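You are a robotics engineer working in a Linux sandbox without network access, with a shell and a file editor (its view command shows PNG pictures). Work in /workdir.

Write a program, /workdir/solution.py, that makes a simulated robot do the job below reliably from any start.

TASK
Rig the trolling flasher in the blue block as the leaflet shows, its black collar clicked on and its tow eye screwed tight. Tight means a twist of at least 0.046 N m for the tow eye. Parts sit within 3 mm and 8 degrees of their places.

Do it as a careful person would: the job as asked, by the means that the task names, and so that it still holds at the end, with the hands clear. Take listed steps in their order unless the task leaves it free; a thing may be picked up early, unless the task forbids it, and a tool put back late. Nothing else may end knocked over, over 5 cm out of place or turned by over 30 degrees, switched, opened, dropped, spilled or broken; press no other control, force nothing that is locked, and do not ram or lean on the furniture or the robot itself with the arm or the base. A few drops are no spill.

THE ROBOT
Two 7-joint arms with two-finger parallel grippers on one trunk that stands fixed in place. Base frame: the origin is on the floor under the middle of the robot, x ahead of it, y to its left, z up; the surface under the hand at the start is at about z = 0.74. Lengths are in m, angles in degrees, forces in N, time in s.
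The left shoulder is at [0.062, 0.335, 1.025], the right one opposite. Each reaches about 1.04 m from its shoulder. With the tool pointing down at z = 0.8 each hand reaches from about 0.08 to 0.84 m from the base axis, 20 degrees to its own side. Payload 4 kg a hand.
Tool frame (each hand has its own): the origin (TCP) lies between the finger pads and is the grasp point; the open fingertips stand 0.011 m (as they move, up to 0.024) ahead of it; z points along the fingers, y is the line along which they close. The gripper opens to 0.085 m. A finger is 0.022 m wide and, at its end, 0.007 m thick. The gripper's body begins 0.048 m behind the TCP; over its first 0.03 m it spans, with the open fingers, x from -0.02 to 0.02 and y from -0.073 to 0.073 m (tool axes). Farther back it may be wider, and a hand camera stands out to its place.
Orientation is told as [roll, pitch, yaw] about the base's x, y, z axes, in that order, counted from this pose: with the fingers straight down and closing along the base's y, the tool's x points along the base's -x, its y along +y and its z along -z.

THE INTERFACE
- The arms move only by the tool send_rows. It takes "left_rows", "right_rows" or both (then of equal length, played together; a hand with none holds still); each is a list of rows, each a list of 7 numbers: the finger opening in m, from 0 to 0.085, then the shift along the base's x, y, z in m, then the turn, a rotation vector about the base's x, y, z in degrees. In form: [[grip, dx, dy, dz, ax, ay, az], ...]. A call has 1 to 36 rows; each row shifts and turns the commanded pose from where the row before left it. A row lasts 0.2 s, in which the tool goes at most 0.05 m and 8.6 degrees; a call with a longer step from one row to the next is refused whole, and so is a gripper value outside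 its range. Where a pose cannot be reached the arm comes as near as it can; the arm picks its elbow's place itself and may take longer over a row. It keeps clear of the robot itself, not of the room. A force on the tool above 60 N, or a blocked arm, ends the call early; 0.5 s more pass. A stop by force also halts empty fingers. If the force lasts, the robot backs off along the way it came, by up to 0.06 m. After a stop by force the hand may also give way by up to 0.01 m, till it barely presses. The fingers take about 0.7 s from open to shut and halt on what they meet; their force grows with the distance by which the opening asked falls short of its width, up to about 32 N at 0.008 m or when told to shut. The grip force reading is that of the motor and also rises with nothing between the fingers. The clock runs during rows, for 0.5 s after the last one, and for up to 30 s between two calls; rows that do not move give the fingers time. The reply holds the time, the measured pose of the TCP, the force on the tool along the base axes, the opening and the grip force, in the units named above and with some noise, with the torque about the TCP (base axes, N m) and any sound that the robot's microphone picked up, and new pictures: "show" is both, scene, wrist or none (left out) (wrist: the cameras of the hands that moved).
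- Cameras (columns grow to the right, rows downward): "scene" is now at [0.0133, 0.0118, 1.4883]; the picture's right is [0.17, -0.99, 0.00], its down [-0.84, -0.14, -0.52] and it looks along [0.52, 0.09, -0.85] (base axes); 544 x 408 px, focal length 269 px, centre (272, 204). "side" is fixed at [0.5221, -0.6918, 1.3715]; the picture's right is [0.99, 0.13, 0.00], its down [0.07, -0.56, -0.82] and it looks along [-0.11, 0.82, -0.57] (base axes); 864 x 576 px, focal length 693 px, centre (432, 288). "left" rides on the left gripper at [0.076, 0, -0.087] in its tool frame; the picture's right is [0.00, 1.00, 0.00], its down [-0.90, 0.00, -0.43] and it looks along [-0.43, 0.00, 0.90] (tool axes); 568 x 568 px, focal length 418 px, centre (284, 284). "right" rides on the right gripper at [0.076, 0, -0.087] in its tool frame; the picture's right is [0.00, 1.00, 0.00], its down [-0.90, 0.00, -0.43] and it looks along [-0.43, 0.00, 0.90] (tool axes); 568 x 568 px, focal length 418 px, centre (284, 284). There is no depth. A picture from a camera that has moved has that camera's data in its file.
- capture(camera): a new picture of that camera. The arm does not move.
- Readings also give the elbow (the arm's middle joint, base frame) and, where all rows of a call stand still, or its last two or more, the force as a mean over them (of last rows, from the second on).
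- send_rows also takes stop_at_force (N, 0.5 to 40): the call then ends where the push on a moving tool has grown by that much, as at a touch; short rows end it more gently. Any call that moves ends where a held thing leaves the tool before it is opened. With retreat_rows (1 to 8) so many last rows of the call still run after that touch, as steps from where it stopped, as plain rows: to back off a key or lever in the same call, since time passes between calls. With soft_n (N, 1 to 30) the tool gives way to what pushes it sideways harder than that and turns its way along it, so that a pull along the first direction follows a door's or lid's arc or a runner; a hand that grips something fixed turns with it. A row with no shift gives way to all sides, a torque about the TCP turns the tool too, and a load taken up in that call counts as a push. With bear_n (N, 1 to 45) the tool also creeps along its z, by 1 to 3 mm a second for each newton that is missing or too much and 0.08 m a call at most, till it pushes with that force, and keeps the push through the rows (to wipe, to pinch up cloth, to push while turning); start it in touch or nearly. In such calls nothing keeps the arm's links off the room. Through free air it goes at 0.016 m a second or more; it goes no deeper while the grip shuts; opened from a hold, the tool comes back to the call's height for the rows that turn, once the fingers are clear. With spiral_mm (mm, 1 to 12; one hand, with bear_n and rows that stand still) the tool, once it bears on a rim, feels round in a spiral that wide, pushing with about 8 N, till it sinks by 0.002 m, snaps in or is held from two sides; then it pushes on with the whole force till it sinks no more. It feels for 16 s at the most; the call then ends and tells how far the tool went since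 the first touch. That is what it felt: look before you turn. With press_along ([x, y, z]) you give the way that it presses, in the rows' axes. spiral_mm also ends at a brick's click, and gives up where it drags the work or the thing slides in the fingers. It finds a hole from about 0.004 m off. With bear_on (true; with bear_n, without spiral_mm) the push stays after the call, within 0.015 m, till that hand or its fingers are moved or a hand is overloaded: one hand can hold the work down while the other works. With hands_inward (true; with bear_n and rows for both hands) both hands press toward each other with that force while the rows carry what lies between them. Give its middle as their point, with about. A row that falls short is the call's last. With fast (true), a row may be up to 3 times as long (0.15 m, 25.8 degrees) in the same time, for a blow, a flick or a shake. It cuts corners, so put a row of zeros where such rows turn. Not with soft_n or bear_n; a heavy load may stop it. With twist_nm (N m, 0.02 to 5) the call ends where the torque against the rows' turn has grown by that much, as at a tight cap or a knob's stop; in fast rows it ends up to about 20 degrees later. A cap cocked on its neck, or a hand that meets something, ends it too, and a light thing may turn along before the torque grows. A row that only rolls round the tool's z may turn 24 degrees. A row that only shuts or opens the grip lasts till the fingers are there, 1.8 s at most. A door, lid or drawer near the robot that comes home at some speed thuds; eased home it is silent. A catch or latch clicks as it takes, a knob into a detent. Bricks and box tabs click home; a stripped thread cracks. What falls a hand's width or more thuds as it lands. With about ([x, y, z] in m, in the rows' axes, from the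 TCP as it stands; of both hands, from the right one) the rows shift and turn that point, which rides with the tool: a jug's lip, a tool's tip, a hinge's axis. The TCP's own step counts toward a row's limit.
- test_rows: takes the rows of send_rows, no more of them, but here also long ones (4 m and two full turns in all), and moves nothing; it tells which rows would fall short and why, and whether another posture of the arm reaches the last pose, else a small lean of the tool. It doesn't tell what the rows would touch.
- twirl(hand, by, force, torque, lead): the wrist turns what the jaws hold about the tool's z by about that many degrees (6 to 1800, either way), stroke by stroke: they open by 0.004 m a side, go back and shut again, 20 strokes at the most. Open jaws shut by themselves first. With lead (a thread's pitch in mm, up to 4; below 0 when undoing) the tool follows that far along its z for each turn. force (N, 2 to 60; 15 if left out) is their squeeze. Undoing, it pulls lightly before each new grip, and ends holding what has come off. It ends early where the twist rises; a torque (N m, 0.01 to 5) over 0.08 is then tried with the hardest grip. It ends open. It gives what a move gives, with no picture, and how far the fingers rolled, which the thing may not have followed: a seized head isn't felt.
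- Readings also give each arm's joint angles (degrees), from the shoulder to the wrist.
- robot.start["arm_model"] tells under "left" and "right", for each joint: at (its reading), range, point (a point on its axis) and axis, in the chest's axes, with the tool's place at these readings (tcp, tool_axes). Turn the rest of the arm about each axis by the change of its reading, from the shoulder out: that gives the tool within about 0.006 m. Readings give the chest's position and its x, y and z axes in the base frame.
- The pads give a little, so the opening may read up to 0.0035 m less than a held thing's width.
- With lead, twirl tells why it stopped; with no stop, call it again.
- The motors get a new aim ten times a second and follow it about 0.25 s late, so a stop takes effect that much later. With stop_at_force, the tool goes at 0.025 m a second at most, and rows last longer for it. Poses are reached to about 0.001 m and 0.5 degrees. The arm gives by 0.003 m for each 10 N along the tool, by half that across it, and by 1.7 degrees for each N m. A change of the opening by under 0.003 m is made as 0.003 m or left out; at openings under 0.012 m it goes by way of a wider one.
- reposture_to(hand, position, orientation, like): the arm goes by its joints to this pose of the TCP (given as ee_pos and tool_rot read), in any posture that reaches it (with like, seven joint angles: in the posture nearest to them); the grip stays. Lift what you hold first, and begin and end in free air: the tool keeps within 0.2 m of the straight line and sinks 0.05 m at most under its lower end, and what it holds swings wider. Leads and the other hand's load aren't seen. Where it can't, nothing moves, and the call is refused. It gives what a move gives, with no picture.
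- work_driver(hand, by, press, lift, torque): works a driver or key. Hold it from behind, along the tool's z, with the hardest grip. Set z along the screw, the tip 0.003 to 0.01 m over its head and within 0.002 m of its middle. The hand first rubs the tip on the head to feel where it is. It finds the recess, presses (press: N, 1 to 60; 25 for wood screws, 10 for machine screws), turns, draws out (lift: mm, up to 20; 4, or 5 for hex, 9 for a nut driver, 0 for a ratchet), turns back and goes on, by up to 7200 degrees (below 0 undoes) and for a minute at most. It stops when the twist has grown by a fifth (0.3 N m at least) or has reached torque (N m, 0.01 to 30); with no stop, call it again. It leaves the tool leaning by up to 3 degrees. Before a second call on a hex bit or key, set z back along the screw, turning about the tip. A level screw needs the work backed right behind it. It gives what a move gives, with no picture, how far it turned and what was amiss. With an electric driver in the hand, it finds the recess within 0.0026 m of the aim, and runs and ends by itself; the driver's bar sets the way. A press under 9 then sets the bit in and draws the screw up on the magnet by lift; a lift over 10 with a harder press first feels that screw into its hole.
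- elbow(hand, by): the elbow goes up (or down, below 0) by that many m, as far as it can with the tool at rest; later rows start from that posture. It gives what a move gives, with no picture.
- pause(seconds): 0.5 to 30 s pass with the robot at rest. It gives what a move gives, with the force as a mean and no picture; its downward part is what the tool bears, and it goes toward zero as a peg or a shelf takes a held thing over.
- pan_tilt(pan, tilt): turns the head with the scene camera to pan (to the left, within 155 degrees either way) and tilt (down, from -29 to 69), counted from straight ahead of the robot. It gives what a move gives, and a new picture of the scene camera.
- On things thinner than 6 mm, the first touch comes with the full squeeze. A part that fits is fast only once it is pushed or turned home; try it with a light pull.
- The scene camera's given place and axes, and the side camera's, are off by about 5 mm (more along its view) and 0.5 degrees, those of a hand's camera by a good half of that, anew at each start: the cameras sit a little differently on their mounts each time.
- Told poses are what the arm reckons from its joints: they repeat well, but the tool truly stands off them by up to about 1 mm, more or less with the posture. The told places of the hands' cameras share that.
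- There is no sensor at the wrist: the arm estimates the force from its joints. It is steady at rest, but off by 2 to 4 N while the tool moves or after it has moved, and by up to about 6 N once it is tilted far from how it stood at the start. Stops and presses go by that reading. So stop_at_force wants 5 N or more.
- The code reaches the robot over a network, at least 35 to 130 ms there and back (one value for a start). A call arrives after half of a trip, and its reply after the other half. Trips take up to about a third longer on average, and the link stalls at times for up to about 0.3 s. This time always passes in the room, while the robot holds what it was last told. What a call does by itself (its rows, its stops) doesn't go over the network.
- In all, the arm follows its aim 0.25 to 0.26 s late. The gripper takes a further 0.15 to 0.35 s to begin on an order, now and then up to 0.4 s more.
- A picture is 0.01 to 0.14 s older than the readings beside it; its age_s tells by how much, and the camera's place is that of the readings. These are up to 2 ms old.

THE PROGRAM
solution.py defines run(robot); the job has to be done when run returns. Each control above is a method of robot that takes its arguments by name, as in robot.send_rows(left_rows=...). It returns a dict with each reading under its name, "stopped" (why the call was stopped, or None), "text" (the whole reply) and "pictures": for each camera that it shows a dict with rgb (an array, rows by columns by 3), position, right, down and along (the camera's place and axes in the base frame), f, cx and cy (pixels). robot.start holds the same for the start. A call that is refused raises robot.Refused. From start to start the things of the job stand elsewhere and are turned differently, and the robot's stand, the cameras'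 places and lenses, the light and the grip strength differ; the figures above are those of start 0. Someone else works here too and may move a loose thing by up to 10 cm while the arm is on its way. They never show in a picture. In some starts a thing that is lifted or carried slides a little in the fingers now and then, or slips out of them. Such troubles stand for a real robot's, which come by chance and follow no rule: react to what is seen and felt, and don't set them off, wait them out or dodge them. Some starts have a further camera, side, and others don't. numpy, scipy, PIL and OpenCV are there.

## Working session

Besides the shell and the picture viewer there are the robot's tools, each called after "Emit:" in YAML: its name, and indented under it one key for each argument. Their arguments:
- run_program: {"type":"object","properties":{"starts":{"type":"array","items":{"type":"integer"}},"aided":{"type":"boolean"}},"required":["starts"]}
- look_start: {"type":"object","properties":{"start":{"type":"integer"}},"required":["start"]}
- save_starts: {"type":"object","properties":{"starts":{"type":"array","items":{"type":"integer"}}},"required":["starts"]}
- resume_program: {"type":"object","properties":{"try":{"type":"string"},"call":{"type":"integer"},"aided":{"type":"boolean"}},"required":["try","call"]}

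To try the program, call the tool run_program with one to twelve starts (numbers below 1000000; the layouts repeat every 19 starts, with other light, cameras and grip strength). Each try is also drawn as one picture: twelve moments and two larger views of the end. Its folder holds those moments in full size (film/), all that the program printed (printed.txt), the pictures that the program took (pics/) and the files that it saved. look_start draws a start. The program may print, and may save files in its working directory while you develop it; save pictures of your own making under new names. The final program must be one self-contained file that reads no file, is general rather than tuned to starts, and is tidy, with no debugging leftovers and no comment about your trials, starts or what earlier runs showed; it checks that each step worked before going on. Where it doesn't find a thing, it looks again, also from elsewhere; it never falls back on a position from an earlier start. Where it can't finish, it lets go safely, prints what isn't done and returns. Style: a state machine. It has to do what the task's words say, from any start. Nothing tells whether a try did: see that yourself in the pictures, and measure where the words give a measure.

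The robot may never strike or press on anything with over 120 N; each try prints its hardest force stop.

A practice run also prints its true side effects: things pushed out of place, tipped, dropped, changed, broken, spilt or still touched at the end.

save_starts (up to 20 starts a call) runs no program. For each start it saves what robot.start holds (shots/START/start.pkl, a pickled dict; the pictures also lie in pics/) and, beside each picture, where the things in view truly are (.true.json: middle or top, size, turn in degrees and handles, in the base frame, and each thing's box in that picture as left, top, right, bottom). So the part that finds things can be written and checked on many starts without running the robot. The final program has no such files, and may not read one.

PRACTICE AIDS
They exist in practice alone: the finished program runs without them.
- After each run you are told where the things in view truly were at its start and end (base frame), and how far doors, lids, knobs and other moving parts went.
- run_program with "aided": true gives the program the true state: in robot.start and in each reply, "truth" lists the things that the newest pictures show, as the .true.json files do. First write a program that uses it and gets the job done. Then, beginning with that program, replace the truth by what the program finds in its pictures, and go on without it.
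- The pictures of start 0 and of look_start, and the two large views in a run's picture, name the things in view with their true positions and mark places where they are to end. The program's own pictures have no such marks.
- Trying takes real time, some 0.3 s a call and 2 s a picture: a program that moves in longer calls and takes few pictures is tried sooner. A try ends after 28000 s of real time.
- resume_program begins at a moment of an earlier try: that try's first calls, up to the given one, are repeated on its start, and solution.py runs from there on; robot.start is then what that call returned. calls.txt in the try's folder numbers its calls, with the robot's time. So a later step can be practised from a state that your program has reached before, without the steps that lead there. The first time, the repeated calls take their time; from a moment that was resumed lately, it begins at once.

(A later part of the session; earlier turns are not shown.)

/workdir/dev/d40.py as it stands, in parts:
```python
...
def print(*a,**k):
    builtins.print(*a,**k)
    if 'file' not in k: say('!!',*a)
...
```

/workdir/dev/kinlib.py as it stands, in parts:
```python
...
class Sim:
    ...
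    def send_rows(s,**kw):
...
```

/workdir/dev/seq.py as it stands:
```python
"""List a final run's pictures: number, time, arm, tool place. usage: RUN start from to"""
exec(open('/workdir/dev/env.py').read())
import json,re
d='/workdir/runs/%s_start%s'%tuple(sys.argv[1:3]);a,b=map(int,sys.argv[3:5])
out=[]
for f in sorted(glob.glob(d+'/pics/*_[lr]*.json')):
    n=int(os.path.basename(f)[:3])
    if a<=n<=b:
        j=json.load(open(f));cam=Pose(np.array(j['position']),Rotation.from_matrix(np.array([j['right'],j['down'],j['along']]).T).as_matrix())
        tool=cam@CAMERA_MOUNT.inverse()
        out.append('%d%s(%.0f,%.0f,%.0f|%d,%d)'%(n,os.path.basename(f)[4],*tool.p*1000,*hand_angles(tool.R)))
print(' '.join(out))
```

View /tmp/m.png

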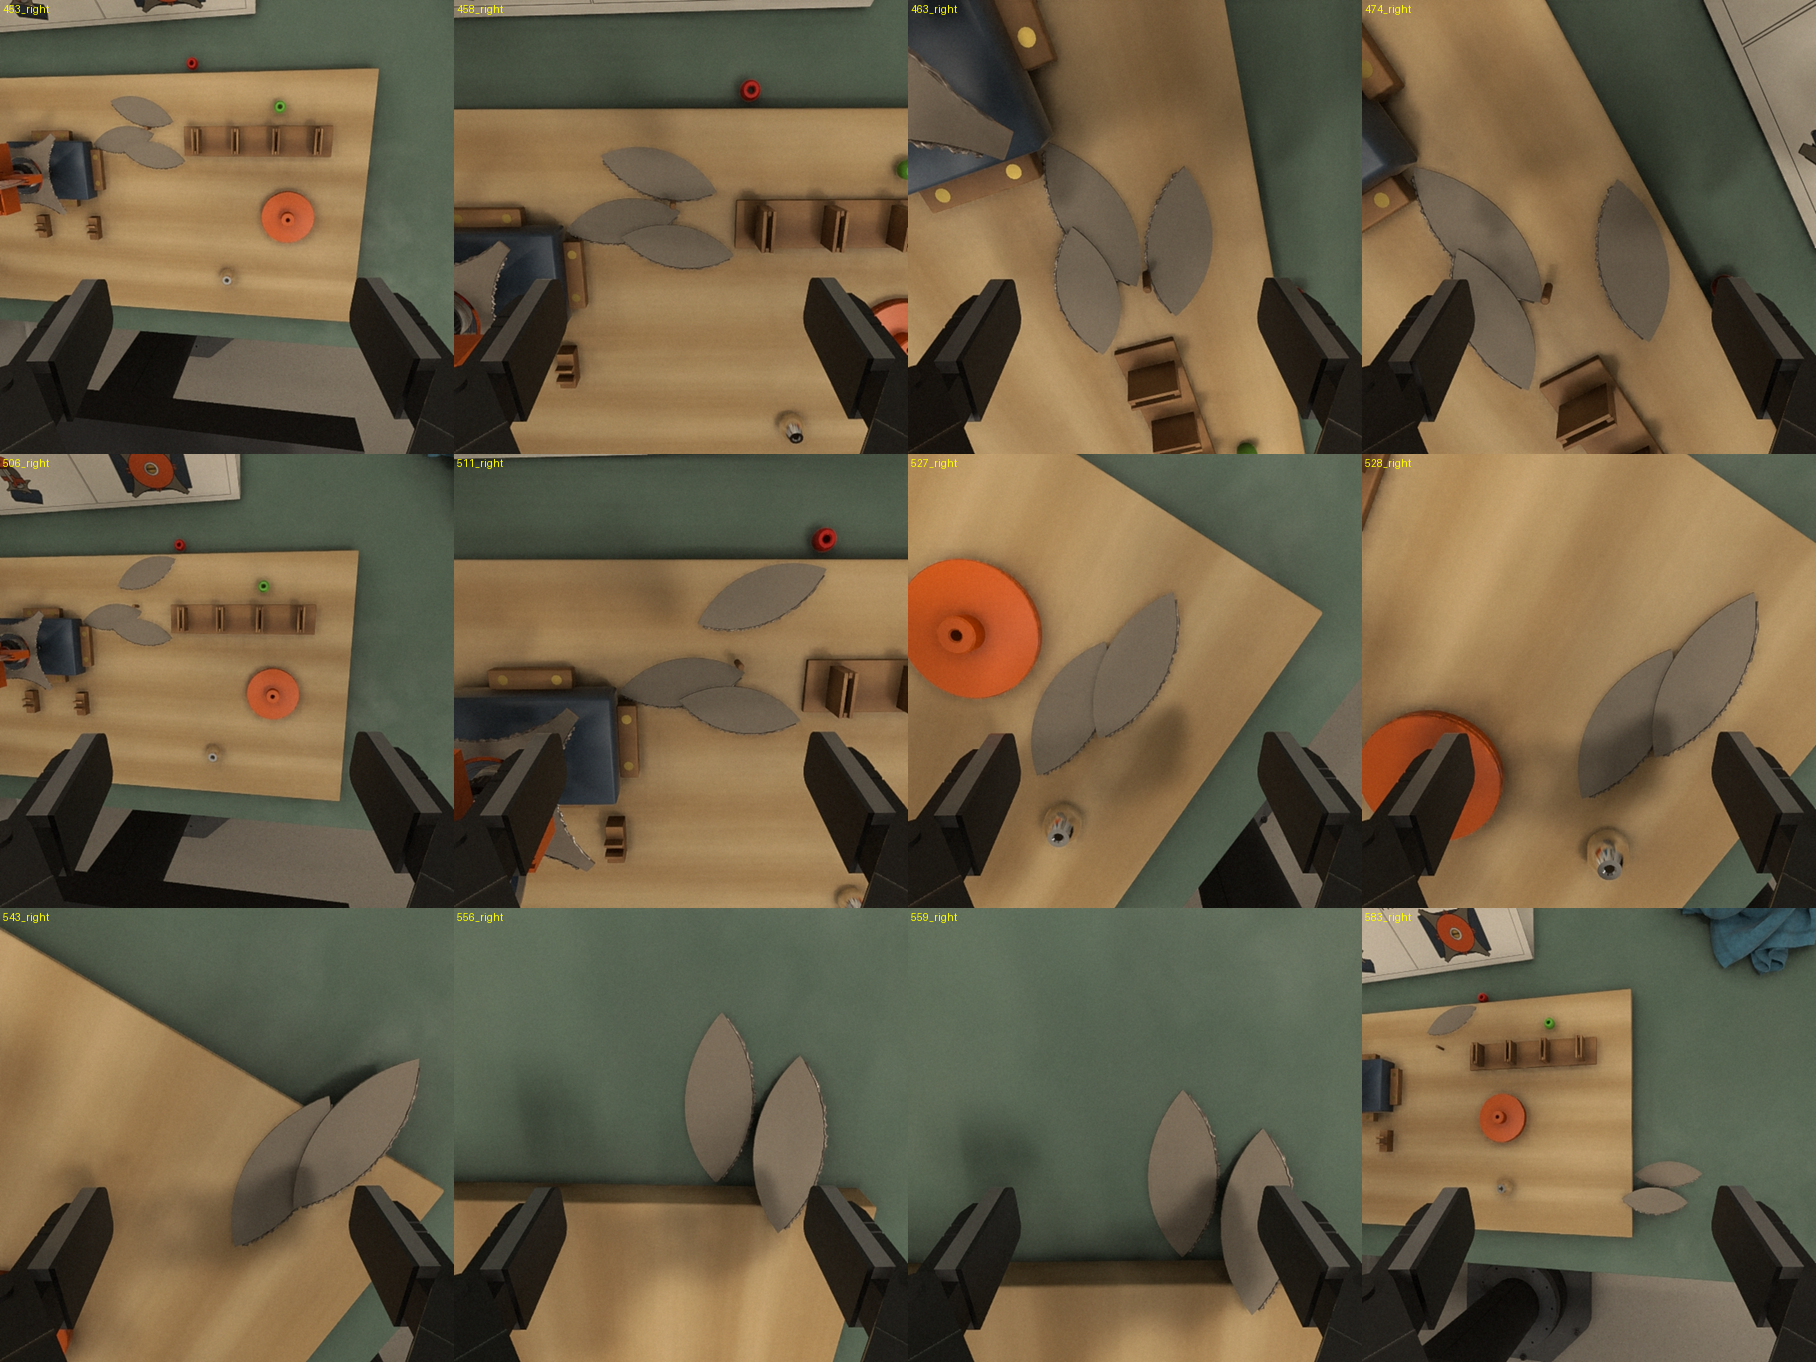

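```bash
cd /workdir; python3 dev/seq.py 041 142 340 445; sed -n '345,440p' runs/041_start142/calls.txt | awk '{printf "%s %s %s | ", $1,$2,substr($4,1,4)}'; sed -n 740,900p src/g_job.py
```

```text
340r(610,-389,903|-1,-7) 341r(612,-341,882|-1,-7) 346r(611,-360,896|3,-7) 354l(457,346,1049|0,28) 356l(554,237,1061|0,10) 358l(457,125,1047|0,28) 360l(554,15,1060|0,10) 363r(460,-98,1049|0,28) 365r(557,-210,1062|0,10) 367r(461,-320,1049|0,28) 370r(558,-434,1063|0,10) 372r(607,-344,901|-6,-7) 373r(613,-296,881|-6,-7) 378r(612,-315,896|1,-8) 386l(561,349,1059|0,14) 388l(465,249,1046|0,33) 390l(561,153,1056|0,14) 392l(466,55,1045|0,32) 395r(565,-42,1058|0,14) 397r(469,-139,1047|0,32) 399r(565,-237,1058|0,14) 401r(468,-333,1048|0,33) 403r(565,-432,1059|0,14) 405r(610,-299,902|-3,-8) 406r(612,-250,882|-3,-8) 414r(610,-272,896|2,-6) 418r(590,-77,962|-90,-7) 419r(570,-63,960|-90,-6) 424r(603,-75,951|-89,-7) 427r(611,-253,901|-1,-7) 428r(612,-205,882|-1,-7) 436r(611,-225,897|3,-7) 442l(458,346,1049|0,28) 444l(554,219,1061|0,10)
345 861.3 send | 346 865.5 repo | 347 868.1 repo | 348 870.0 send | 349 871.6 send | 350 872.5 send | 351 874.2 send | 352 875.2 send | 353 877.3 send | 354 879.0 send | 355 880.4 send | 356 881.4 send | 357 896.0 repo | 358 897.0 send | 359 898.4 send | 360 900.1 send | 361 901.8 send | 362 903.5 send | 363 905.3 send | 364 907.0 send | 365 908.8 send | 366 910.5 send | 367 912.2 repo | 368 918.4 repo | 369 920.1 send | 370 921.1 send | 371 922.3 send | 372 925.3 send | 373 930.0 send | 374 932.2 send | 375 933.6 send | 376 935.1 send | 377 936.5 send | 378 942.4 repo | 379 943.3 send | 380 944.7 send | 381 946.4 send | 382 948.1 send | 383 949.9 send | 384 951.6 send | 385 953.4 send | 386 954.9 send | 387 956.7 send | 388 959.1 repo | 389 960.2 paus | 390 961.7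 send | 391 964.5 repo | 392 968.2 repo | 393 969.1 send | 394 971.3 send | 395 973.0 send | 396 974.5 send | 397 975.5 send | 398 979.0 repo | 399 981.4 repo | 400 983.2 send | 401 985.4 send | 402 987.1 send | 403 989.4 send | 404 991.1 send | 405 993.3 send | 406 995.0 send | 407 1012.2 repo | 408 1013.2 send | 409 1014.4 send | 410 1023.2 send | 411 1028.1 repo | 412 1029.0 send | 413 1030.4 send | 414 1044.8 send | 415 1045.8 send | 416 1047.5 send | 417 1050.3 send | 418 1051.6 send | 419 1053.8 send | 420 1056.1 send | 421 1057.7 send | 422 1059.3 send | 423 1060.3 send | 424 1061.6 send | 425 1074.6 send | 426 1075.6 send | 427 1083.6 repo | 428 1084.3 send | 429 1086.1 send | 430 1087.8 send | 431 1089.6 send | 432 1091.3 send | 433 1094.2 send | 434 1095.5 send | 435 1100.1 send | 436 1101.8 send | 437 1104.2 send | 438 1105.7 send | 439 1109.1 repo | 440 1111.4 repo |             if above < near:
                self.felt = -0.003 < above < 0.0045
                return
            arm.slide(UP * 0.008 - offset * (not wide_bore), step=0.004)
        raise Trouble("the %s does not go down to its place" % self.part.kind.name)

    def push_till_click(self):
        arm = self.arm
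        for force in (18, 30, 45):
            arm.heard = ""
            try:
                arm.press(force, -self.shaft.pose.axis, rest=8)
            finally:
                self.clicked = "snap" in arm.heard or "click" in arm.heard
            log(arm, "pushed %d" % force)
            if self.clicked:
                return

    def press_collar(self):
        """Presses the collar down with the fingertips, one on each side of the bush's boss, till it clicks."""
        arm, gap = self.arm, 0.017
        corner = np.array([-PAD_HALF, 0, fingertip(gap)])
        arm.slide(UP * 0.018, step=0.008)
        arm.grip = gap
        for back in (1.0, 3.0, -1.0):
            spot = self.part.pose(UP * COLLAR.height) - back * MM * heading(self.side)
            pose = pinching(spot, hand(self.side, THREAD_TILT), corner)
            arm.move(pose.shifted(UP * 0.02), step=0.01)
            arm.settle(pose.shifted(UP * 0.012), corner, rise=6 * MM)
            arm.slide(-UP * 0.015, step=0.0012, stop_at_force=8)
            log(arm, "touch", pose)
            self.push_till_click()
            arm.slide(UP * 0.012, step=0.005)
            if self.clicked:
                break
        return self.draw_back

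    def draw_back(self):
        """Takes the fingers off the shaft and looks whether the part is in its place."""
        arm, part = self.arm, self.part
        lifted = arm.aim.shifted(UP * 0.015)
        arm.move(lifted, step=0.008)
        arm.grip = max(arm.grip, 0.04)
        view = arm.look(lifted.shifted(self.way_out(lifted) + UP * 0.01), step=0.02)
        seen = presence(part, view, self.bench.board)
        note("rigged", part, None, seen, [view])
        return self.count_in() if seen > PLAIN or self.felt else self.check_shaft

    def check_shaft(self):
        """Looks whether a part that has slipped over the shaft has come down to its place."""
        arm, part = self.arm, self.part
        part.pose = Pose(self.shaft.pose(UP * self.seat_height()), self.block.pose.R)
        pose = Pose(part.pose.p + UP * 0.035 - 0.06 * heading(self.side), hand(self.side, THREAD_TILT))
        arm.set_grip(0.06, rest=3)
        self.travel(arm, pose)
        view = arm.look()
        angles = range(0, 90, 8) if part.shape in (STAR, CARRIER) else (0,)
        turns = [Thing(part.kind, part.pose @ Pose(R=spin(angle))) for angle in angles]
        rated = [(presence(each, view, self.bench.board), each.pose) for each in turns]
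        seen, part.pose = max(rated, key=lambda each: each[0])
        note("checked", part, None, seen, [view])
        if seen < PLAIN:
            self.bench.forget(part)
            return self.survey
        return self.press_collar if part.shape is COLLAR and not self.clicked else self.count_in()

    # ------------------------------------------------------------ the leaves

    def leaf_seat(self, slot, turned=0.0):
        return self.rigged(CARRIER)[0].pose @ Pose(R=spin(90 * slot + turned)) @ Pose(LEAF_SEAT)

    def place_rotor(self, pose):
        self.rigged(CARRIER)[0].pose = pose
        for leaf in self.rigged(LEAF):
            leaf.pose = self.leaf_seat(leaf.slot)

    def measure_spinner(self, thing, views):
        """The pose of the star or the carrier, which turn freely on the shaft."""
        shape, prior, fits = thing.shape, self.on_axis(thing), []
        for angle in range(-45, 45, 5):
            rough = best_move(shape, prior @ Pose(R=spin(angle)), views, shifts(*LEVEL * 0.005))
            fits.append(fit(shape, rough, views, [0.002, 0.002, 0.0012], [0.5, 0.5, 5], (4, 3, 2, 2)))
        note("rotor", Thing(thing.kind, max(fits, key=lambda each: each[1])[0]), thing.pose, max(each[1] for each in fits), views)
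        return max(fits, key=lambda each: each[1])[0]

    def askew(self, thing):
        return wrap(thing.pose.yaw - self.block.pose.yaw, 90)

    def over_slot(self, slot, turned=0.0):
        """The tool poses in which the held leaf is brought to a slot, the last with the leaf in its seat."""
        seat = self.leaf_seat(slot, turned)
        goal = seat @ self.arm.held.inverse()
        return [goal.shifted(UP * 0.03 + seat.R @ [0.015, 0.02, 0]), goal.shifted(UP * 0.028), goal]

    def empty_slots(self):
        return set(range(4)) - {leaf.slot for leaf in self.rigged(LEAF)}

    def slot_leaf(self):
        """Stands the held leaf in a slot of the carrier, with its jagged edge inward."""
        arm, part, empty = self.arm, self.part, self.empty_slots()
        for slot in sorted(empty, key=lambda slot: self.strain(arm, self.over_slot(slot)[1])):
            poses = self.over_slot(slot)
            if self.go(arm, poses[0], poses[1:]):
                break
        else:
            raise Trouble("no slot for the leaf is within reach")
        self.place_rotor(self.measure_spinner(self.rigged(CARRIER)[0], [arm.look(), arm.look(poses[1])]))
        if not self.sink_leaf(self.leaf_seat(slot)):
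            raise Trouble("the leaf does not go into its slot")
        part.slot = slot
        self.turn_rotor(empty - {slot})
        self.let_go(self.leaf_seat(slot))
        arm.slide(UP * 0.025, step=0.008)
        view = self.glance(arm, part.pose.R @ [0.012, 0.03, 0], part.pose.R @ [0.012, -0.03, 0])
        share = fit(LEAF, part.pose, [view], 0.001, 3)[1]
        note("rigged", part, None, share, [view])
        return self.count_in() if share > SLOTTED else self.check_slot

    def check_slot(self):
        """Looks from both sides whether a leaf that has left the fingers over the rig stands in the nearest slot."""
        arm, part = self.arm, self.part
        part.slot = min(self.empty_slots(), key=lambda slot: norm(self.leaf_seat(slot).p - part.pose.p))
        part.pose = self.leaf_seat(part.slot)
        looks = [(part.pose @ self.grasp.tool).shifted(part.pose.R @ [0.025, side, 0.035]) for side in (0.04, -0.04)]
        self.travel(arm, looks[0], looks[1:])
        views = [arm.look(), arm.look(looks[1])]
        self.place_rotor(self.measure_spinner(self.rigged(CARRIER)[0], views))
        part.pose = self.leaf_seat(part.slot)
        share = fit(LEAF, part.pose, views, 0.001, 3)[1]
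        note("checked", part, None, share, views)
        if share > SLOTTED:
            return self.count_in()
        self.miss(part, part.pose)
        return self.survey

    def sink_leaf(self, seat):
        """Lowers the held leaf into a slot and tells whether it is in.

        If it stands up, it is tried a little to either side, in finer steps once it has found the slot's mouth.
        """
        arm, asides, in_mouth = self.arm, [0, 1.5, -1.5, 3, -3], False
        while asides:
            aside = asides.pop(0)
            arm.settle(seat @ Pose([0, aside * MM, 0.022]) @ arm.held.inverse(), arm.held.p, rise=6 * MM)
            foot = self.lower(0.025, -seat.axis, step=0.0012, force=6)
            log(arm, "in %.1f" % ((foot - seat.p)[2] / MM))
            if foot[2] < seat.p[2] + 0.008:
                return True
            if foot[2] < seat.p[2] + 0.0125 and not in_mouth:
                asides, in_mouth = [aside + step for step in (0.7, -0.7, 1.3, -1.3, 0.3, -0.3)], True
            arm.slide(UP * (seat.p[2] + 0.024 - foot[2]), step=0.004)
        return False

    def turn_rotor(self, empty):
        """Turns the carrier by the held leaf: to bring an empty slot near, at last to square it with the block."""
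        arm, carrier, options = self.arm, self.rigged(CARRIER)[0], []
        for angle in np.arange(-90, 91, 15 if empty else 90) - self.askew(carrier):
            strain = min([self.strain(arm, self.over_slot(slot, angle)[1]) for slot in empty], default=0)
            options.append((max(0, strain - 1.5) + abs(angle) / 90, angle))
        start = carrier.pose.inverse() @ arm.aim.shifted(UP * 1.5 * MM)
        for _, angle in sorted(options):
```

```bash
cd /workdir; cat src/f_grasp.py; sed -n 215,336p src/b_arm.py
```

```text
# ---------------------------------------------------------------- ways to take a part

TILTS = np.arange(-38, 63, 4.0)  # at which the hand can work close over the board
# Holds that serve only to move a part: the hand's tilt, and how many mm off the middle of the pads the part sits.
ODD_HOLDS = ((0, 0), (0, 7), (0, -7), (0, 8.5), (0, -8.5), (25, -6), (25, -9), (38, -9), (-25, 9), (-36, 8))
SHALLOW_HOLDS = ((0, 0), (0, 4), (0, -4), (0, 7), (0, -7), (10, -7), (-10, 7))


def spread_for(width):
    """The opening with which the fingers go round a part."""
    return min(OPEN, width + 0.012)


def landing(kind, held, width):
    """How best to let a held part go over a level floor: its cost, the tool's pose and whether the part will stand."""
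    leans = np.array([lean(hand(0, tilt) @ held.axis) for tilt in TILTS])
    stands = leans.min() < kind.rock
    misses = leans if stands else abs(leans - kind.lying)
    corners, options = box_corners(hand_boxes(spread_for(width))), []
    for tilt, miss in zip(TILTS, misses):
        if miss < (kind.rock if stands else misses.min() + 10):
            pose = kind.shape.resting(hand(0, tilt) @ held.R, np.zeros(3), 0.0) @ held.inverse()
            drop = max(0.0, -pose(corners)[:, 2].min())
            cost = drop / MM + 4 * (miss / max(kind.rock, 5)) ** 2
            options.append((cost, pose.shifted(UP * (drop + 0.3 * MM)), stands))
    return min(options, key=lambda option: option[0])


class Grasp:
    """A way to take a thing: the hand's axes and a spot in the thing's frame, and the point between the pads for it.

    With a final one the thing can go straight to its place; else it is set down first.
    """

    def __init__(self, pose, axes, spot, pinch, width, cost=0.0, final=True):
        self.pose, self.spot, self.width, self.cost, self.final = pose, spot, width, cost, final
        self.tool, self.pinch, self.opening = pinching(spot, axes, pinch), pinch, spread_for(width)

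    @property
    def way_off(self):
        """The direction from which the fingers come, and in which they lift the thing."""
        closing = self.pose.R @ self.tool.R[:, 1]
        return self.pose.axis if lean(self.pose.axis) < 42 else unit(UP - closing * closing[2])


def grasps_of(part, floor, propped):
    if part.shape is SHAFT:
        yield from shaft_grasps(part)
    elif part.shape is LEAF and part.fallen:
        yield from leaf_grasps(part)
    else:
        yield from standing_grasps(part) if part.stands else lying_grasps(part, floor)
    if propped:
        yield from shallow_grasps(part, floor)


def shaft_grasps(part):
    """Ways to take the lying shaft: near its tab and deep in the fingers, as far as what is under it allows."""
    kind, down = part.kind, azimuth(-part.pose.R[2])
    holds, dips = kind.hold + np.array([0, -10, 15, 35, 60, 90]) * MM, np.array([11, 7, 5, 3.8, 2.8]) * MM
    for axes, bother in ((hand(down, kind.tilt), 0), (hand(down + 180, -40), 8)):
        tilt = hand_angles(part.pose.R @ axes)[1]
        for hold, dip in itertools.product(holds, dips):
            cost = bother + (kind.dip - dip) / MM + abs(hold - kind.hold) / 0.008
            yield Grasp(part.pose, axes, UP * hold, pinch_point(kind.width, dip, tilt), kind.width, cost)


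def standing_grasps(part):
    """Ways to take a part that stands. A carrier that leans swings in the grip, so it has to be stood up first."""
    kind, spot = part.kind, UP * part.kind.hold
    steady = part.shape is not CARRIER or lean(part.pose.axis) < 10
    for angle in kind.spins:
        pinch = pinch_point(kind.width, kind.dip, kind.tilt)
        yield Grasp(part.pose, hand(angle, kind.tilt), spot, pinch, kind.width, 0, steady)
        for tilt, x in ODD_HOLDS if not kind.perch else ():
            pinch = pinch_point(kind.width, kind.dip, tilt, x * MM)
            yield Grasp(part.pose, hand(angle, tilt), spot, pinch, kind.width, 14 + abs(x) / 7, False)


def leaf_grasps(part):
    """Ways to take a fallen leaf: by its faces if it is steep, else across its widest part, if there is air below."""
    by_faces = [(z, 0, cover, 1.2) for z in (70, 55, 40, 25, 10) for cover in (8, 3)]
    by_rim = [(40, x, cover, 31) for x in (0, 4, -4, 7.5, -7.5) for cover in (9, 6.5, 4.5)]
    for angle, tilt in itertools.product((0, 90, 180, 270), range(-180, 180, 8)):
        axes = hand(angle, tilt)
        _, closing, fingers = part.pose.R[2] @ axes
        if abs(closing) >= 0.72 or fingers >= -0.5:
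            continue
        for z, x, cover, width in np.array(by_rim if angle % 180 else by_faces) * MM:
            cost = 10 + 8 * (1 + fingers) + (9 * MM - cover + abs(x) / 3) / MM + max(0, abs(tilt) - 66) / 20
            grasp = Grasp(part.pose, axes, UP * z, np.array([x, 0, fingertip(width) - cover]), width, cost, False)
            if grasp.tool.local(LEAF.corners)[:, 2].min() > fingertip(width) - 0.05:
                yield grasp


def shallow_grasps(part, floor):
    """Ways to take a flat part that has just a little air under it: by its rim, with the fingertips at the floor."""
    width, spot = (2 * leaf_half_width(0) * MM if part.shape is LEAF else part.kind.width), part.shape.middle
    for az, (tilt, x) in itertools.product(part.sides(), SHALLOW_HOLDS):
        pinch = pinch_point(width, part.middle[2] - floor - 0.5 * MM, tilt, x * MM)
        yield Grasp(part.pose, part.pose.R.T @ hand(az, tilt), spot, pinch, width, 30 + abs(tilt) + abs(x) / 2, False)


def lying_grasps(part, floor):
    """Ways to take a part that has fallen over: across its axis, by its ends or, if nothing else fits, askew."""
    kind = part.kind
    for pose in part.ends():
        toward = azimuth(pose.axis)
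        ways = [(az, UP * kind.hold, kind.width)
                for az in toward + np.arange(0, 360, 180 if lean(pose.axis) < 160 else 30)]
        if kind.reversible:
            ways.append((toward + 90, kind.shape.middle, kind.shape.height))
        for az, spot, width in ways:
            dip = min(pose(spot)[2] - floor - 0.7 * MM, 10 * MM)
            for tilt in (58, 52, 40, 28, 16, 8, 0, -8, -16, -24, -31, -38):
                for x in (-7, -3.5, 0, 3.5, 7) + (-8.5, 8.5) * (tilt == 0):
                    pinch = pinch_point(width, dip, tilt, x * MM)
                    cover = fingertip(width) - pinch[2]
                    if cover < 2.5 * MM:
                        continue
                    cost = max(0, 4 * MM - cover) / MM + abs(x) / 14
                    grasp = Grasp(pose, pose.R.T @ hand(az, tilt), spot, pinch, width, cost)
                    held = grasp.tool.inverse()
                    on_shaft = upright_tilt(held.axis)
                    threads = kind.shape in (BEAD, KEEL, TUBE, CONE) and (50 < on_shaft < 67 or -39 < on_shaft < -30)
                    if threads and abs(held.axis[1]) < 0.1:
                        tips = np.array([[side, 0, fingertip(width)] for side in (-PAD_HALF, PAD_HALF)])
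                        hang = -grasp.tool(tips)[:, 2].min()
                        grasp.cost += 2 * (on_shaft < 0) + max(0, hang) / 0.004
                    else:
                        cost, _, stands = landing(kind, held, width)
                        grasp.cost, grasp.final = grasp.cost + cost + (6 if stands else 20), False
                    yield grasp
    for az, (tilt, x) in itertools.product(range(0, 360, 15), ODD_HOLDS + ((52, -7),)):
        across = (part.cloud - part.middle) @ heading(az + 90)
        spot = part.middle + heading(az + 90) * (across.max() + across.min()) / 2
        pinch = pinch_point(np.ptp(across), spot[2] - floor - 0.7 * MM, tilt, x * MM)
        yield Grasp(part.pose, part.pose.R.T @ hand(az, tilt), part.pose.local(spot), pinch, np.ptp(across), 45, False)
        track = []
        for pose in poses:
            last, q = q, self.solve(q, pose, 6)
            if q is None or not self.within(q) or (track and abs(q - last).max() > 13):
                return None
            track.append(q)
        return track

    def hops(self, a, b):
        """Stops on the straight way by the joints from a to b, between which the tool neither swings wide nor sags."""
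        places = np.array([self.forward(q)[0].p for q in np.linspace(a, b, 9)])
        swings = norm(places - np.linspace(places[0], places[-1], 9)).max()
        if swings < 0.12 and places[[0, -1], 2].min() - places[:, 2].min() < 0.03 and abs(b - a).max() < 165:
            return [b]
        return self.hops(a, (a + b) / 2) + self.hops((a + b) / 2, b)

    def lifted(self, q, height):
        """A posture like q with the tool at a height at least, drawn toward the shoulder if that is out of reach."""
        pose = self.forward(q)[0]
        pose = pose.shifted(UP * max(0.0, height - pose.p[2]))
        while norm(self.wrist(pose)) > 0.71:
            pose = pose.shifted(-0.01 * unit(self.wrist(pose) * [1, 1, 0]))
        return self.solve(q, pose, 25)


class Arm:
    """One arm with its gripper and camera. Rows are steps of the commanded pose, which is kept as aim."""

    def __init__(self, robot, name):
        self.robot, self.name = robot, name
        self.chain = Chain(robot.start, name)
        self.mount = CAMERA_MOUNT
        self.load, self.held, self.lost, self.width = None, None, None, 0.0
        self.read(robot.start)
        self.aim, self.grip = self.pose, min(OPEN, self.opening)
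        self.heard = ""

    def read(self, reply):
        self.reply = reply
        angles = Rotation.from_euler("xyz", reply[self.name + "_tool_rot"], degrees=True)
        self.pose = Pose(reply[self.name + "_ee_pos"], angles.as_matrix() @ FINGERS_DOWN)
        self.opening = reply[self.name + "_opening"]
        self.joints = np.array(reply[self.name + "_joint angles"])

    def rows(self, poses, step=0.045, turn_step=8.0):
        rows, last = [], self.aim
        for pose in poses:
            change = np.r_[pose.p - last.p, np.degrees(rotvec(pose.R @ last.R.T))]
            count = int(np.ceil(max(norm(change[:3]) / step, norm(change[3:]) / turn_step, 1e-9)))
            rows += [[self.grip, *map(float, change / count)]] * count
            last = pose
        return rows

    def move(self, *poses, step=0.045, turn_step=8.0, rest=0, show=None, **options):
        """Moves through poses and tells whether it got to the last."""
        rows = self.rows(poses, step, turn_step) + [[self.grip, 0, 0, 0, 0, 0, 0]] * rest
        for first in range(0, len(rows), 36):
            batch = rows[first:first + 36]
            if show and first + 36 >= len(rows):
                options["show"] = show
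            self.read(self.robot.send_rows(**{self.name + "_rows": batch}, **options))
            self.heard += self.reply["text"]
            for row in batch:
                self.aim = self.aim.nudged(np.r_[row[1:4], np.radians(row[4:])])
            astray = norm(self.pose.p - self.aim.p) > 6 * MM or norm(rotvec(self.pose.R @ self.aim.R.T)) > 0.04
            if self.reply["stopped"] or astray or "bear_n" in options:
                self.aim = self.pose
                self.check_load()
                return False
            self.check_load()
        return True

    def press(self, force, way, *poses, rest=4, turn_step=0.7):
        """Pushes along a way, also while it moves slowly through poses."""
        self.move(*poses, step=0.004, turn_step=turn_step, rest=rest, bear_n=force, press_along=list(map(float, way)))

    def take_stock(self):
        """Reads anew where the arm is, after a call that was broken off."""
        self.read(self.robot.pause(seconds=0.5))
        self.aim = self.pose

    def check_load(self):
        if self.load and self.opening < max(self.width / 2, self.width - 5 * MM):
            name, self.load, self.lost = self.load.kind.name, None, self.pose @ self.held
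            raise Trouble("the %s slipped from the fingers" % name)

    def settle(self, pose, point=(0, 0, 0), rise=9 * MM):
        """Comes down to a pose again and again, aiming off till a point of the tool stands where it should."""
        offset = np.zeros(3)
        for _ in range(4):
            aim = pose.shifted(offset)
            self.move(aim.shifted([2 * MM, 2 * MM, rise]),
                      *[aim.shifted(UP * rise * k / 6) for k in (3, 2, 1, 0)], rest=1)
            miss = pose(point) - self.pose(point)
            if norm(miss[:2]) < 0.35 * MM:
                break
            offset += 0.8 * np.clip(miss, -2 * MM, 2 * MM)

    def slide(self, by, step=0.045, **options):
        return self.move(self.aim.shifted(by), step=step, **options)

    def set_grip(self, opening, rest=2):
        self.grip = float(np.clip(opening, 0, OPEN))
        self.move(rest=rest)

    def reposture(self, pose, joints):
        angles = Rotation.from_matrix(pose.R @ FINGERS_DOWN).as_euler("xyz", degrees=True)
        try:
            self.read(self.robot.reposture_to(hand=self.name, position=pose.p.tolist(), orientation=angles.tolist(),
                                              like=joints.tolist()))
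        except self.robot.Refused:
            return False
        self.aim = pose if norm(pose.p - self.pose.p) < 4 * MM else self.pose
        self.check_load()
        return True

    def look(self, *poses, **options):
        """A picture of the hand's camera, taken at rest after the given move."""
        self.move(*poses, rest=2, show="wrist", **options)
        pictures = self.reply["pictures"]
        picture = pictures.get(self.name) or self.robot.capture(camera=self.name)["pictures"][self.name]
        return View(picture, self.pose @ self.mount, self.pose, self.opening)
```

```bash
cd /workdir; for r in 026 029 030 041; do for d in runs/${r}_start*; do s=$(grep -h "slipped" $d/printed.txt | sed 's/Step \([0-9]*\): the \(.*\) slipped.*/\1:\2/' | tr '\n' ','); [ -n "$s" ] && echo "$d $s"; done; done; cat src/e_motion.py | sed -n 1,100p; sed -n '296,346p' runs/041_start142/calls.txt | awk '{printf "%s %s %s | ", $1,$2,substr($4,1,4)}'
```

```text
runs/026_start100 17:green bead,
runs/026_start101 2:keel weight,12:leaf,
runs/026_start105 6:collar,
runs/026_start106 8:leaf carrier,
runs/026_start108 4:star bush,8:leaf carrier,
runs/026_start110 3:green bead,
runs/029_start113 14:leaf hood,14:leaf hood,15:red bead,15:red bead,
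runs/029_start120 10:leaf,
runs/029_start123 9:core tube,
runs/030_start124 11:leaf,13:leaf,
runs/030_start125 17:green bead,
runs/030_start128 4:star bush,
runs/030_start129 12:leaf,13:leaf,
runs/030_start134 9:core tube,10:leaf,
runs/030_start135 5:disc star,
runs/041_start139 10:leaf,
runs/041_start141 2:keel weight,
runs/041_start142 10:leaf,10:leaf,11:leaf,
runs/041_start143 2:keel weight,


# ---------------------------------------------------------------- moving about

PARKED = np.array([0.0, 0, 0, 52, 0, 95, 0])


def joint_line(a, b, step):
    return np.linspace(a, b, int(abs(b - a).max() / step) + 2)[1:]


class Mover:
    """Takes the hands from place to place, clear of the things on the bench and of the walls round it.

    Long ways are made by the joints, short ones by rows.
    """

    def __init__(self, robot):
        self.robot = robot
        self.arms = [Arm(robot, "right"), Arm(robot, "left")]
        self.bench = None

    def hull(self, arm):
        """Boxes round a hand and what it holds."""
        boxes = hand_boxes(arm.opening if arm.load else max(arm.grip, arm.opening))
        if not arm.load:
            return boxes
        points = arm.held(arm.load.shape.cloud)
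        cells = np.floor(points / 0.025) @ [1, 100, 10000]
        lumps = [points[cells == cell] for cell in np.unique(cells)]
        return np.concatenate([boxes, [[lump.min(0) - MM, lump.max(0) + MM] for lump in lumps]])

    def roomy(self, arm, track):
        """Whether the arm has leeway all along a joint path. Where it is short of it now, it may use a little more."""
        if track is None:
            return False
        cloud = self.bench.cloud(arm.load)
        tall = cloud[cloud[:, 2] > 0.92][::3]
        least = np.minimum(0, self.leeway(arm, arm.joints, tall) - [0.02, 0.02, 0.02, 0.025, 0.025, 0.005])
        return all(np.all(self.leeway(arm, q, tall) >= least) for q in track[::-2])

    def leeway(self, arm, q, tall):
        """A posture's spare room: to the two walls, under the elbow, to trunk and shoulders, to tall things."""
        tool, points, _ = arm.chain.forward(q)
        forearm, fist = np.linspace(points[3], points[5], 6), np.linspace(points[5], tool.p, 5)
        limb = np.concatenate([forearm, fist])[:, :2]
        posts = np.array([[0, 0], *[each.chain.shoulder[:2] for each in self.arms]])
        return np.r_[self.bench.board.p[:2] + WALLS - limb.max(0), points[3, 2] - arm.chain.shoulder[2] - 0.07,
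                     norm(limb).min() - 0.16, norm(fist[:, None, :2] - posts).min() - 0.15,
                     norm(forearm[:, None] - tall).min(initial=1) - 0.075]

    def postures(self, arm, poses):
        """Postures at the first of some poses, from which the arm can go through the others."""
        path = spread(poses)
        return (q for q in arm.chain.postures(poses[0]) if self.roomy(arm, arm.chain.follow(q, path)))

    def reaches(self, arm, *poses):
        return next(self.postures(arm, poses), None) is not None

    def clear(self, arm, poses, margin):
        boxes, cloud = self.hull(arm), self.bench.cloud(arm.load)
        return all(min(self.bench.room(pose, boxes, cloud), self.bench.headroom(pose, boxes)) > margin
                   for pose in poses)

    def free_above(self, arm, pose):
        """The lowest pose over a given one that has free air all round, as far as the arm reaches."""
        for _ in range(30):
            higher = pose.shifted(UP * 0.01)
            if self.clear(arm, [pose], 0.028) or norm(arm.chain.wrist(higher)) > 0.715:
                break
            pose = higher
        return pose

    def passable(self, arm, stops):
        """Whether the arm can go by its joints from stop to stop."""
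        if any(q is None for q in stops):
            return False
        track = np.concatenate([joint_line(a, b, 2.5) for a, b in zip(stops, stops[1:])])
        if not self.roomy(arm, track) or not all(arm.chain.within(q) for q in stops[1:]):
            return False
        tools = [arm.chain.forward(q)[0] for q in track]
        ends = np.array([arm.chain.forward(stops[0])[0].p, tools[-1].p])
        return all(self.clear(arm, [tool], min(0.025, norm(ends - tool.p).min() / 4)) for tool in tools[::-1])

    def joint_route(self, arm, goal):
        """The stops of the lowest way by the joints that touches nothing, or None."""
        start = arm.joints
        routes = [[start, goal]]
        for height in (0.9, 0.98, 1.05, 1.11, 1.17):
            a, b = arm.chain.lifted(start, height), arm.chain.lifted(goal, height)
            routes += [[start, a, goal], [start, b, goal], [start, a, b, goal]]
        routes += [[start, a, PARKED, b, goal], [start, PARKED, goal]]
        for lift, bend in itertools.product((15, 30, 45), (0, 20, -15)):
            c, d = (q - [0, min(lift, q[1] + 15), 0, -bend, 0, 0, 0] for q in (start, goal))
            routes += [[start, c, b, goal], [start, a, d, goal], [start, c, d, goal], [start, c, PARKED, d, goal]]
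        return next((stops for stops in routes if self.passable(arm, stops)), None)

    def ride(self, arm, stops, goal):
        """Goes along a route in hops that keep the tool near a straight line."""
        hops = [q for a, b in zip(stops, stops[1:]) if abs(b - a).max() > 1 for q in arm.chain.hops(a, b)]
296 759.1 send | 297 760.5 send | 298 762.2 send | 299 764.0 send | 300 765.7 send | 301 767.3 send | 302 769.0 send | 303 770.7 repo | 304 775.1 repo | 305 776.1 paus | 306 777.5 send | 307 781.7 repo | 308 785.4 repo | 309 786.9 send | 310 788.5 send | 311 789.5 send | 312 791.0 send | 313 792.0 send | 314 793.4 send | 315 794.4 send | 316 797.2 repo | 317 800.7 repo | 318 802.5 send | 319 803.9 send | 320 804.9 send | 321 807.1 send | 322 808.8 send | 323 810.3 send | 324 811.2 send | 325 825.9 send | 326 826.9 send | 327 828.2 send | 328 829.4 send | 329 831.2 send | 330 832.9 send | 331 834.7 send | 332 836.4 send | 333 838.1 repo | 334 843.1 repo | 335 844.1 paus | 336 845.7 send | 337 850.7 repo | 338 853.0 repo | 339 854.0 send | 340 855.5 send | 341 856.5 send | 342 857.8 send | 343 858.8 send | 344 860.4 send | 345 861.3 send | 346 865.5 repo | 
```

```bash
cd /workdir; cat > solution.py <<'EOF'
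def run(robot):
    s = robot.start
    print(s["t"], s["right_ee_pos"], s["right_opening"], s["right_finger_force"])
    for k in range(8):
        r = robot.send_rows(right_rows=[[0, 0, 0, 0, 0, 0, 0]] * 2, show="wrist")
        print(r["t"], r["right_ee_pos"], r["right_opening"], r["right_finger_force"], r["text"][-120:].replace("\n", " "))
    for k in range(12):
        r = robot.send_rows(right_rows=[[0, 0, 0.01 * (k > 3), 0.01 * (k <= 3), 0, 0, 0]] * 2, show="wrist")
        print(r["t"], r["right_ee_pos"], r["right_opening"], r["right_finger_force"])
EOF
```

```text
(no output)
```

Emit:
resume_program:
  try: "041_start142"
  call: 302

```text
start 142: the program ran to its end; ended at 788 s after 20 calls; force stops 0; side effects: fl leaf4 is still touched; picture: runs/042_start142/film.png
truly, at the start (base frame, m): keel weight middle [0.4, -0.181, 0.766], turned 133.0 degrees; green rig bead middle [0.443, 0.121, 0.763], turned 105.0 degrees; star bush middle [0.432, 0.325, 0.767], turned -100.0 degrees; disc star middle [0.59, 0.25, 0.779], turned -90.0 degrees; red rig bead middle [0.495, 0.156, 0.763], turned 49.0 degrees; leaf carrier middle [0.583, 0.13, 0.775], turned -109.0 degrees; core tube middle [0.625, -0.165, 0.783], turned -90.0 degrees; rotor leaf middle [0.611, -0.225, 0.804], turned 0.0 degrees; rotor leaf middle [0.611, -0.27, 0.804], turned 0.0 degrees; rotor leaf middle [0.611, -0.315, 0.804], turned 0.0 degrees; rotor leaf middle [0.611, -0.36, 0.804], turned 0.0 degrees; leaf hood middle [0.522, -0.332, 0.767], turned -133.0 degrees; red rig bead middle [0.697, -0.216, 0.745], turned -178.0 degrees; nose cone middle [0.44, -0.26, 0.765], turned -90.0 degrees; green rig bead middle [0.647, -0.318, 0.763], turned -73.0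 degrees; flasher shaft middle [0.5, -0.026, 0.772], turned 0.0 degrees
truly, at the end (base frame, m): keel weight middle [0.575, -0.04, 0.795], turned 111.0 degrees; green rig bead middle [0.574, -0.041, 0.808], turned 88.0 degrees; star bush middle [0.574, -0.041, 0.822], turned -122.0 degrees; disc star middle [0.573, -0.04, 0.821], turned -89.0 degrees; red rig bead middle [0.573, -0.041, 0.835], turned 11.0 degrees; leaf carrier middle [0.573, -0.041, 0.857], turned -179.0 degrees; core tube middle [0.572, -0.041, 0.9], turned -90.0 degrees; rotor leaf middle [0.611, -0.225, 0.804], turned 0.0 degrees; rotor leaf middle [0.611, -0.27, 0.804], turned 0.0 degrees; rotor leaf middle [0.611, -0.315, 0.804], turned 0.0 degrees; rotor leaf middle [0.61, -0.2, 0.929], turned 4.0 degrees; leaf hood middle [0.522, -0.332, 0.767], turned -133.0 degrees; red rig bead middle [0.697, -0.216, 0.745], turned -178.0 degrees; nose cone middle [0.44, -0.26, 0.766], turned -90.0 degrees; green rig bead middle [0.647, -0.318, 0.763], turned -73.0 degrees; flasher shaft middle [0.573, -0.04, 0.873], turned 90.0 degrees
769.0 [0.6108, -0.3601, 0.8962] 0.0012 27.6
770.0 [0.6108, -0.3601, 0.896] 0.0012 27.4 tion: [-0.0, 0.0002, 1.0247] chest axes: [[1.0, 0.0, 0.0], [0.0, 1.0, 0.0], [0.0, 0.0, 1.0]] head pan, tilt: [2.4, 58.0]
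771.0 [0.6108, -0.3602, 0.896] 0.0012 28.0 tion: [-0.0, 0.0002, 1.0247] chest axes: [[1.0, 0.0, 0.0], [0.0, 1.0, 0.0], [0.0, 0.0, 1.0]] head pan, tilt: [2.4, 58.0]
772.0 [0.6108, -0.3601, 0.896] 0.0012 27.4 tion: [-0.0, 0.0002, 1.0247] chest axes: [[1.0, 0.0, 0.0], [0.0, 1.0, 0.0], [0.0, 0.0, 1.0]] head pan, tilt: [2.4, 58.0]
772.9 [0.6108, -0.3601, 0.896] 0.0012 27.9 tion: [-0.0, 0.0002, 1.0247] chest axes: [[1.0, 0.0, 0.0], [0.0, 1.0, 0.0], [0.0, 0.0, 1.0]] head pan, tilt: [2.4, 58.0]
773.9 [0.6108, -0.3601, 0.896] 0.0012 26.9 tion: [-0.0, 0.0002, 1.0247] chest axes: [[1.0, 0.0, 0.0], [0.0, 1.0, 0.0], [0.0, 0.0, 1.0]] head pan, tilt: [2.4, 58.0]
774.8 [0.6108, -0.3601, 0.896] 0.0012 27.5 tion: [-0.0, 0.0002, 1.0247] chest axes: [[1.0, 0.0, 0.0], [0.0, 1.0, 0.0], [0.0, 0.0, 1.0]] head pan, tilt: [2.4, 58.0]
775.8 [0.6108, -0.3601, 0.896] 0.0012 27.6 tion: [-0.0, 0.0002, 1.0247] chest axes: [[1.0, 0.0, 0.0], [0.0, 1.0, 0.0], [0.0, 0.0, 1.0]] head pan, tilt: [2.4, 58.0]
776.8 [0.6108, -0.3601, 0.896] 0.0012 27.2 tion: [-0.0, 0.0002, 1.0247] chest axes: [[1.0, 0.0, 0.0], [0.0, 1.0, 0.0], [0.0, 0.0, 1.0]] head pan, tilt: [2.4, 58.0]
777.7 [0.6104, -0.3602, 0.9166] 0.0012 27.6
778.7 [0.6106, -0.3603, 0.9369] 0.0012 27.8
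779.7 [0.6102, -0.3603, 0.9562] 0.0012 28.0
780.6 [0.6102, -0.3604, 0.9766] 0.0012 27.3
781.6 [0.6104, -0.3398, 0.9762] 0.0012 27.7
782.5 [0.6106, -0.3204, 0.9767] 0.0012 27.1
783.5 [0.61, -0.3003, 0.9766] 0.0012 28.1
784.5 [0.6105, -0.2799, 0.9762] 0.0012 27.9
785.4 [0.6099, -0.2603, 0.9763] 0.0012 27.5
786.4 [0.6099, -0.2403, 0.976] 0.0012 27.5
787.3 [0.6109, -0.2207, 0.9762] 0.0012 27.6
788.3 [0.6099, -0.1998, 0.9762] 0.0012 28.0
```

```bash
cd /workdir; cat > solution.py <<'EOF'
def run(robot):
    s = robot.start
    print(s["t"], s["right_ee_pos"], s["right_tool_rot"], s["right_opening"], s["right_finger_force"], s["right_joint angles"])
    print(s["text"][:600])
    r = robot.send_rows(right_rows=[[0, 0, 0, 0, 0, 0, 0]] * 2, show="both")
    print(r["t"], r["right_ee_pos"], r["right_opening"], r["right_finger_force"], r["text"][:200])
EOF
```

```text
(no output)
```

Emit:
resume_program:
  try: "041_start142"
  call: 303

```text
start 142: the program ran to its end; ended at 772 s after 1 calls; force stops 0; side effects: fl leaf4 is still touched; picture: runs/043_start142/film.png
truly, at the start (base frame, m): keel weight middle [0.4, -0.181, 0.766], turned 133.0 degrees; green rig bead middle [0.443, 0.121, 0.763], turned 105.0 degrees; star bush middle [0.432, 0.325, 0.767], turned -100.0 degrees; disc star middle [0.59, 0.25, 0.779], turned -90.0 degrees; red rig bead middle [0.495, 0.156, 0.763], turned 49.0 degrees; leaf carrier middle [0.583, 0.13, 0.775], turned -109.0 degrees; core tube middle [0.625, -0.165, 0.783], turned -90.0 degrees; rotor leaf middle [0.611, -0.225, 0.804], turned 0.0 degrees; rotor leaf middle [0.611, -0.27, 0.804], turned 0.0 degrees; rotor leaf middle [0.611, -0.315, 0.804], turned 0.0 degrees; rotor leaf middle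 [0.611, -0.36, 0.804], turned 0.0 degrees; leaf hood middle [0.522, -0.332, 0.767], turned -133.0 degrees; red rig bead middle [0.697, -0.216, 0.745], turned -178.0 degrees; nose cone middle [0.44, -0.26, 0.765], turned -90.0 degrees; green rig bead middle [0.647, -0.318, 0.763], turned -73.0 degrees; flasher shaft middle [0.5, -0.026, 0.772], turned 0.0 degrees
truly, at the end (base frame, m): star bush middle [0.574, -0.041, 0.822], turned -122.0 degrees; disc star middle [0.573, -0.04, 0.821], turned -89.0 degrees; leaf carrier middle [0.573, -0.041, 0.857], turned -179.0 degrees; core tube middle [0.572, -0.041, 0.9], turned -90.0 degrees; rotor leaf middle [0.611, -0.225, 0.804], turned 0.0 degrees; rotor leaf middle [0.611, -0.27, 0.804], turned 0.0 degrees; rotor leaf middle [0.611, -0.315, 0.804], turned 0.0 degrees; rotor leaf middle [0.611, -0.359, 0.933], turned 4.0 degrees; leaf hood middle [0.522, -0.332, 0.767], turned -133.0 degrees; red rig bead middle [0.697, -0.216, 0.745], turned -178.0 degrees; nose cone middle [0.44, -0.26, 0.766], turned -90.0 degrees; green rig bead middle [0.647, -0.318, 0.763], turned -73.0 degrees; flasher shaft middle [0.573, -0.04, 0.873], turned 90.0 degrees; star collar middle [0.574, -0.041, 0.826], turned 17.0 degrees; tow eye middle [0.443, 0.078, 0.77], turned -174.0 degrees; blue fishing t-shirt middle [0.805, -0.558, 0.775], its own corners (two of the hem, then the upper outer ends) [[0.81, -0.478, 0.742], [0.828, -0.554, 0.741], [0.707, -0.575, 0.741], [0.878, -0.498, 0.743]], the middle of its top edge [0.753, -0.651, 0.742], 17% lying open
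770.7 [0.6111, -0.3589, 0.9806] [0.3, -7.6, -176.5] 0.0012 27.6 [-3.4, 42.1, -1.9, 57.0, 2.3, 88.4, 5.2]
t: 770.7
left_ee_pos: [0.4762, 0.3289, 1.3796]
left_tool_rot: [-0.3, 33.1, 179.9]
left_force: [1.9, -0.9, 0.6]
left_moment: [0.13, 0.32, 0.22]
left_opening: 0.0396
left_finger_force: 0.1
left_joint angles: [8.7, -0.3, 8.4, 52.3, 0.4, 94.9, -0.1]
left_elbow: [0.0589, 0.3358, 1.4459]
right_ee_pos: [0.6111, -0.3589, 0.9806]
right_tool_rot: [0.3, -7.6, -176.5]
right_force: [0.5, -0.5, -0.6]
right_moment: [0.13, 0.08, -0.07]
right_opening: 0.0012
right_finger_force: 27.6
right_joint angles: [-3.4, 42.1, -1.9, 57.0, 2.3, 88.4, 5.2]
right_elbow: [0.341, -0.3519, 1.3371]
chest position: [-0.0, 0.0002,
771.7 [0.6112, -0.3594, 0.9802] 0.0012 27.5 t: 771.7
left_ee_pos: [0.4762, 0.3289, 1.3796]
left_tool_rot: [-0.3, 33.1, 179.9]
left_force: [1.9, -1.1, 0.8]
left_mean force: [1.83, -1.01, 0.79]
left_moment: [0.15, 0.32, 0.24]
left_opening: 0.0396
```

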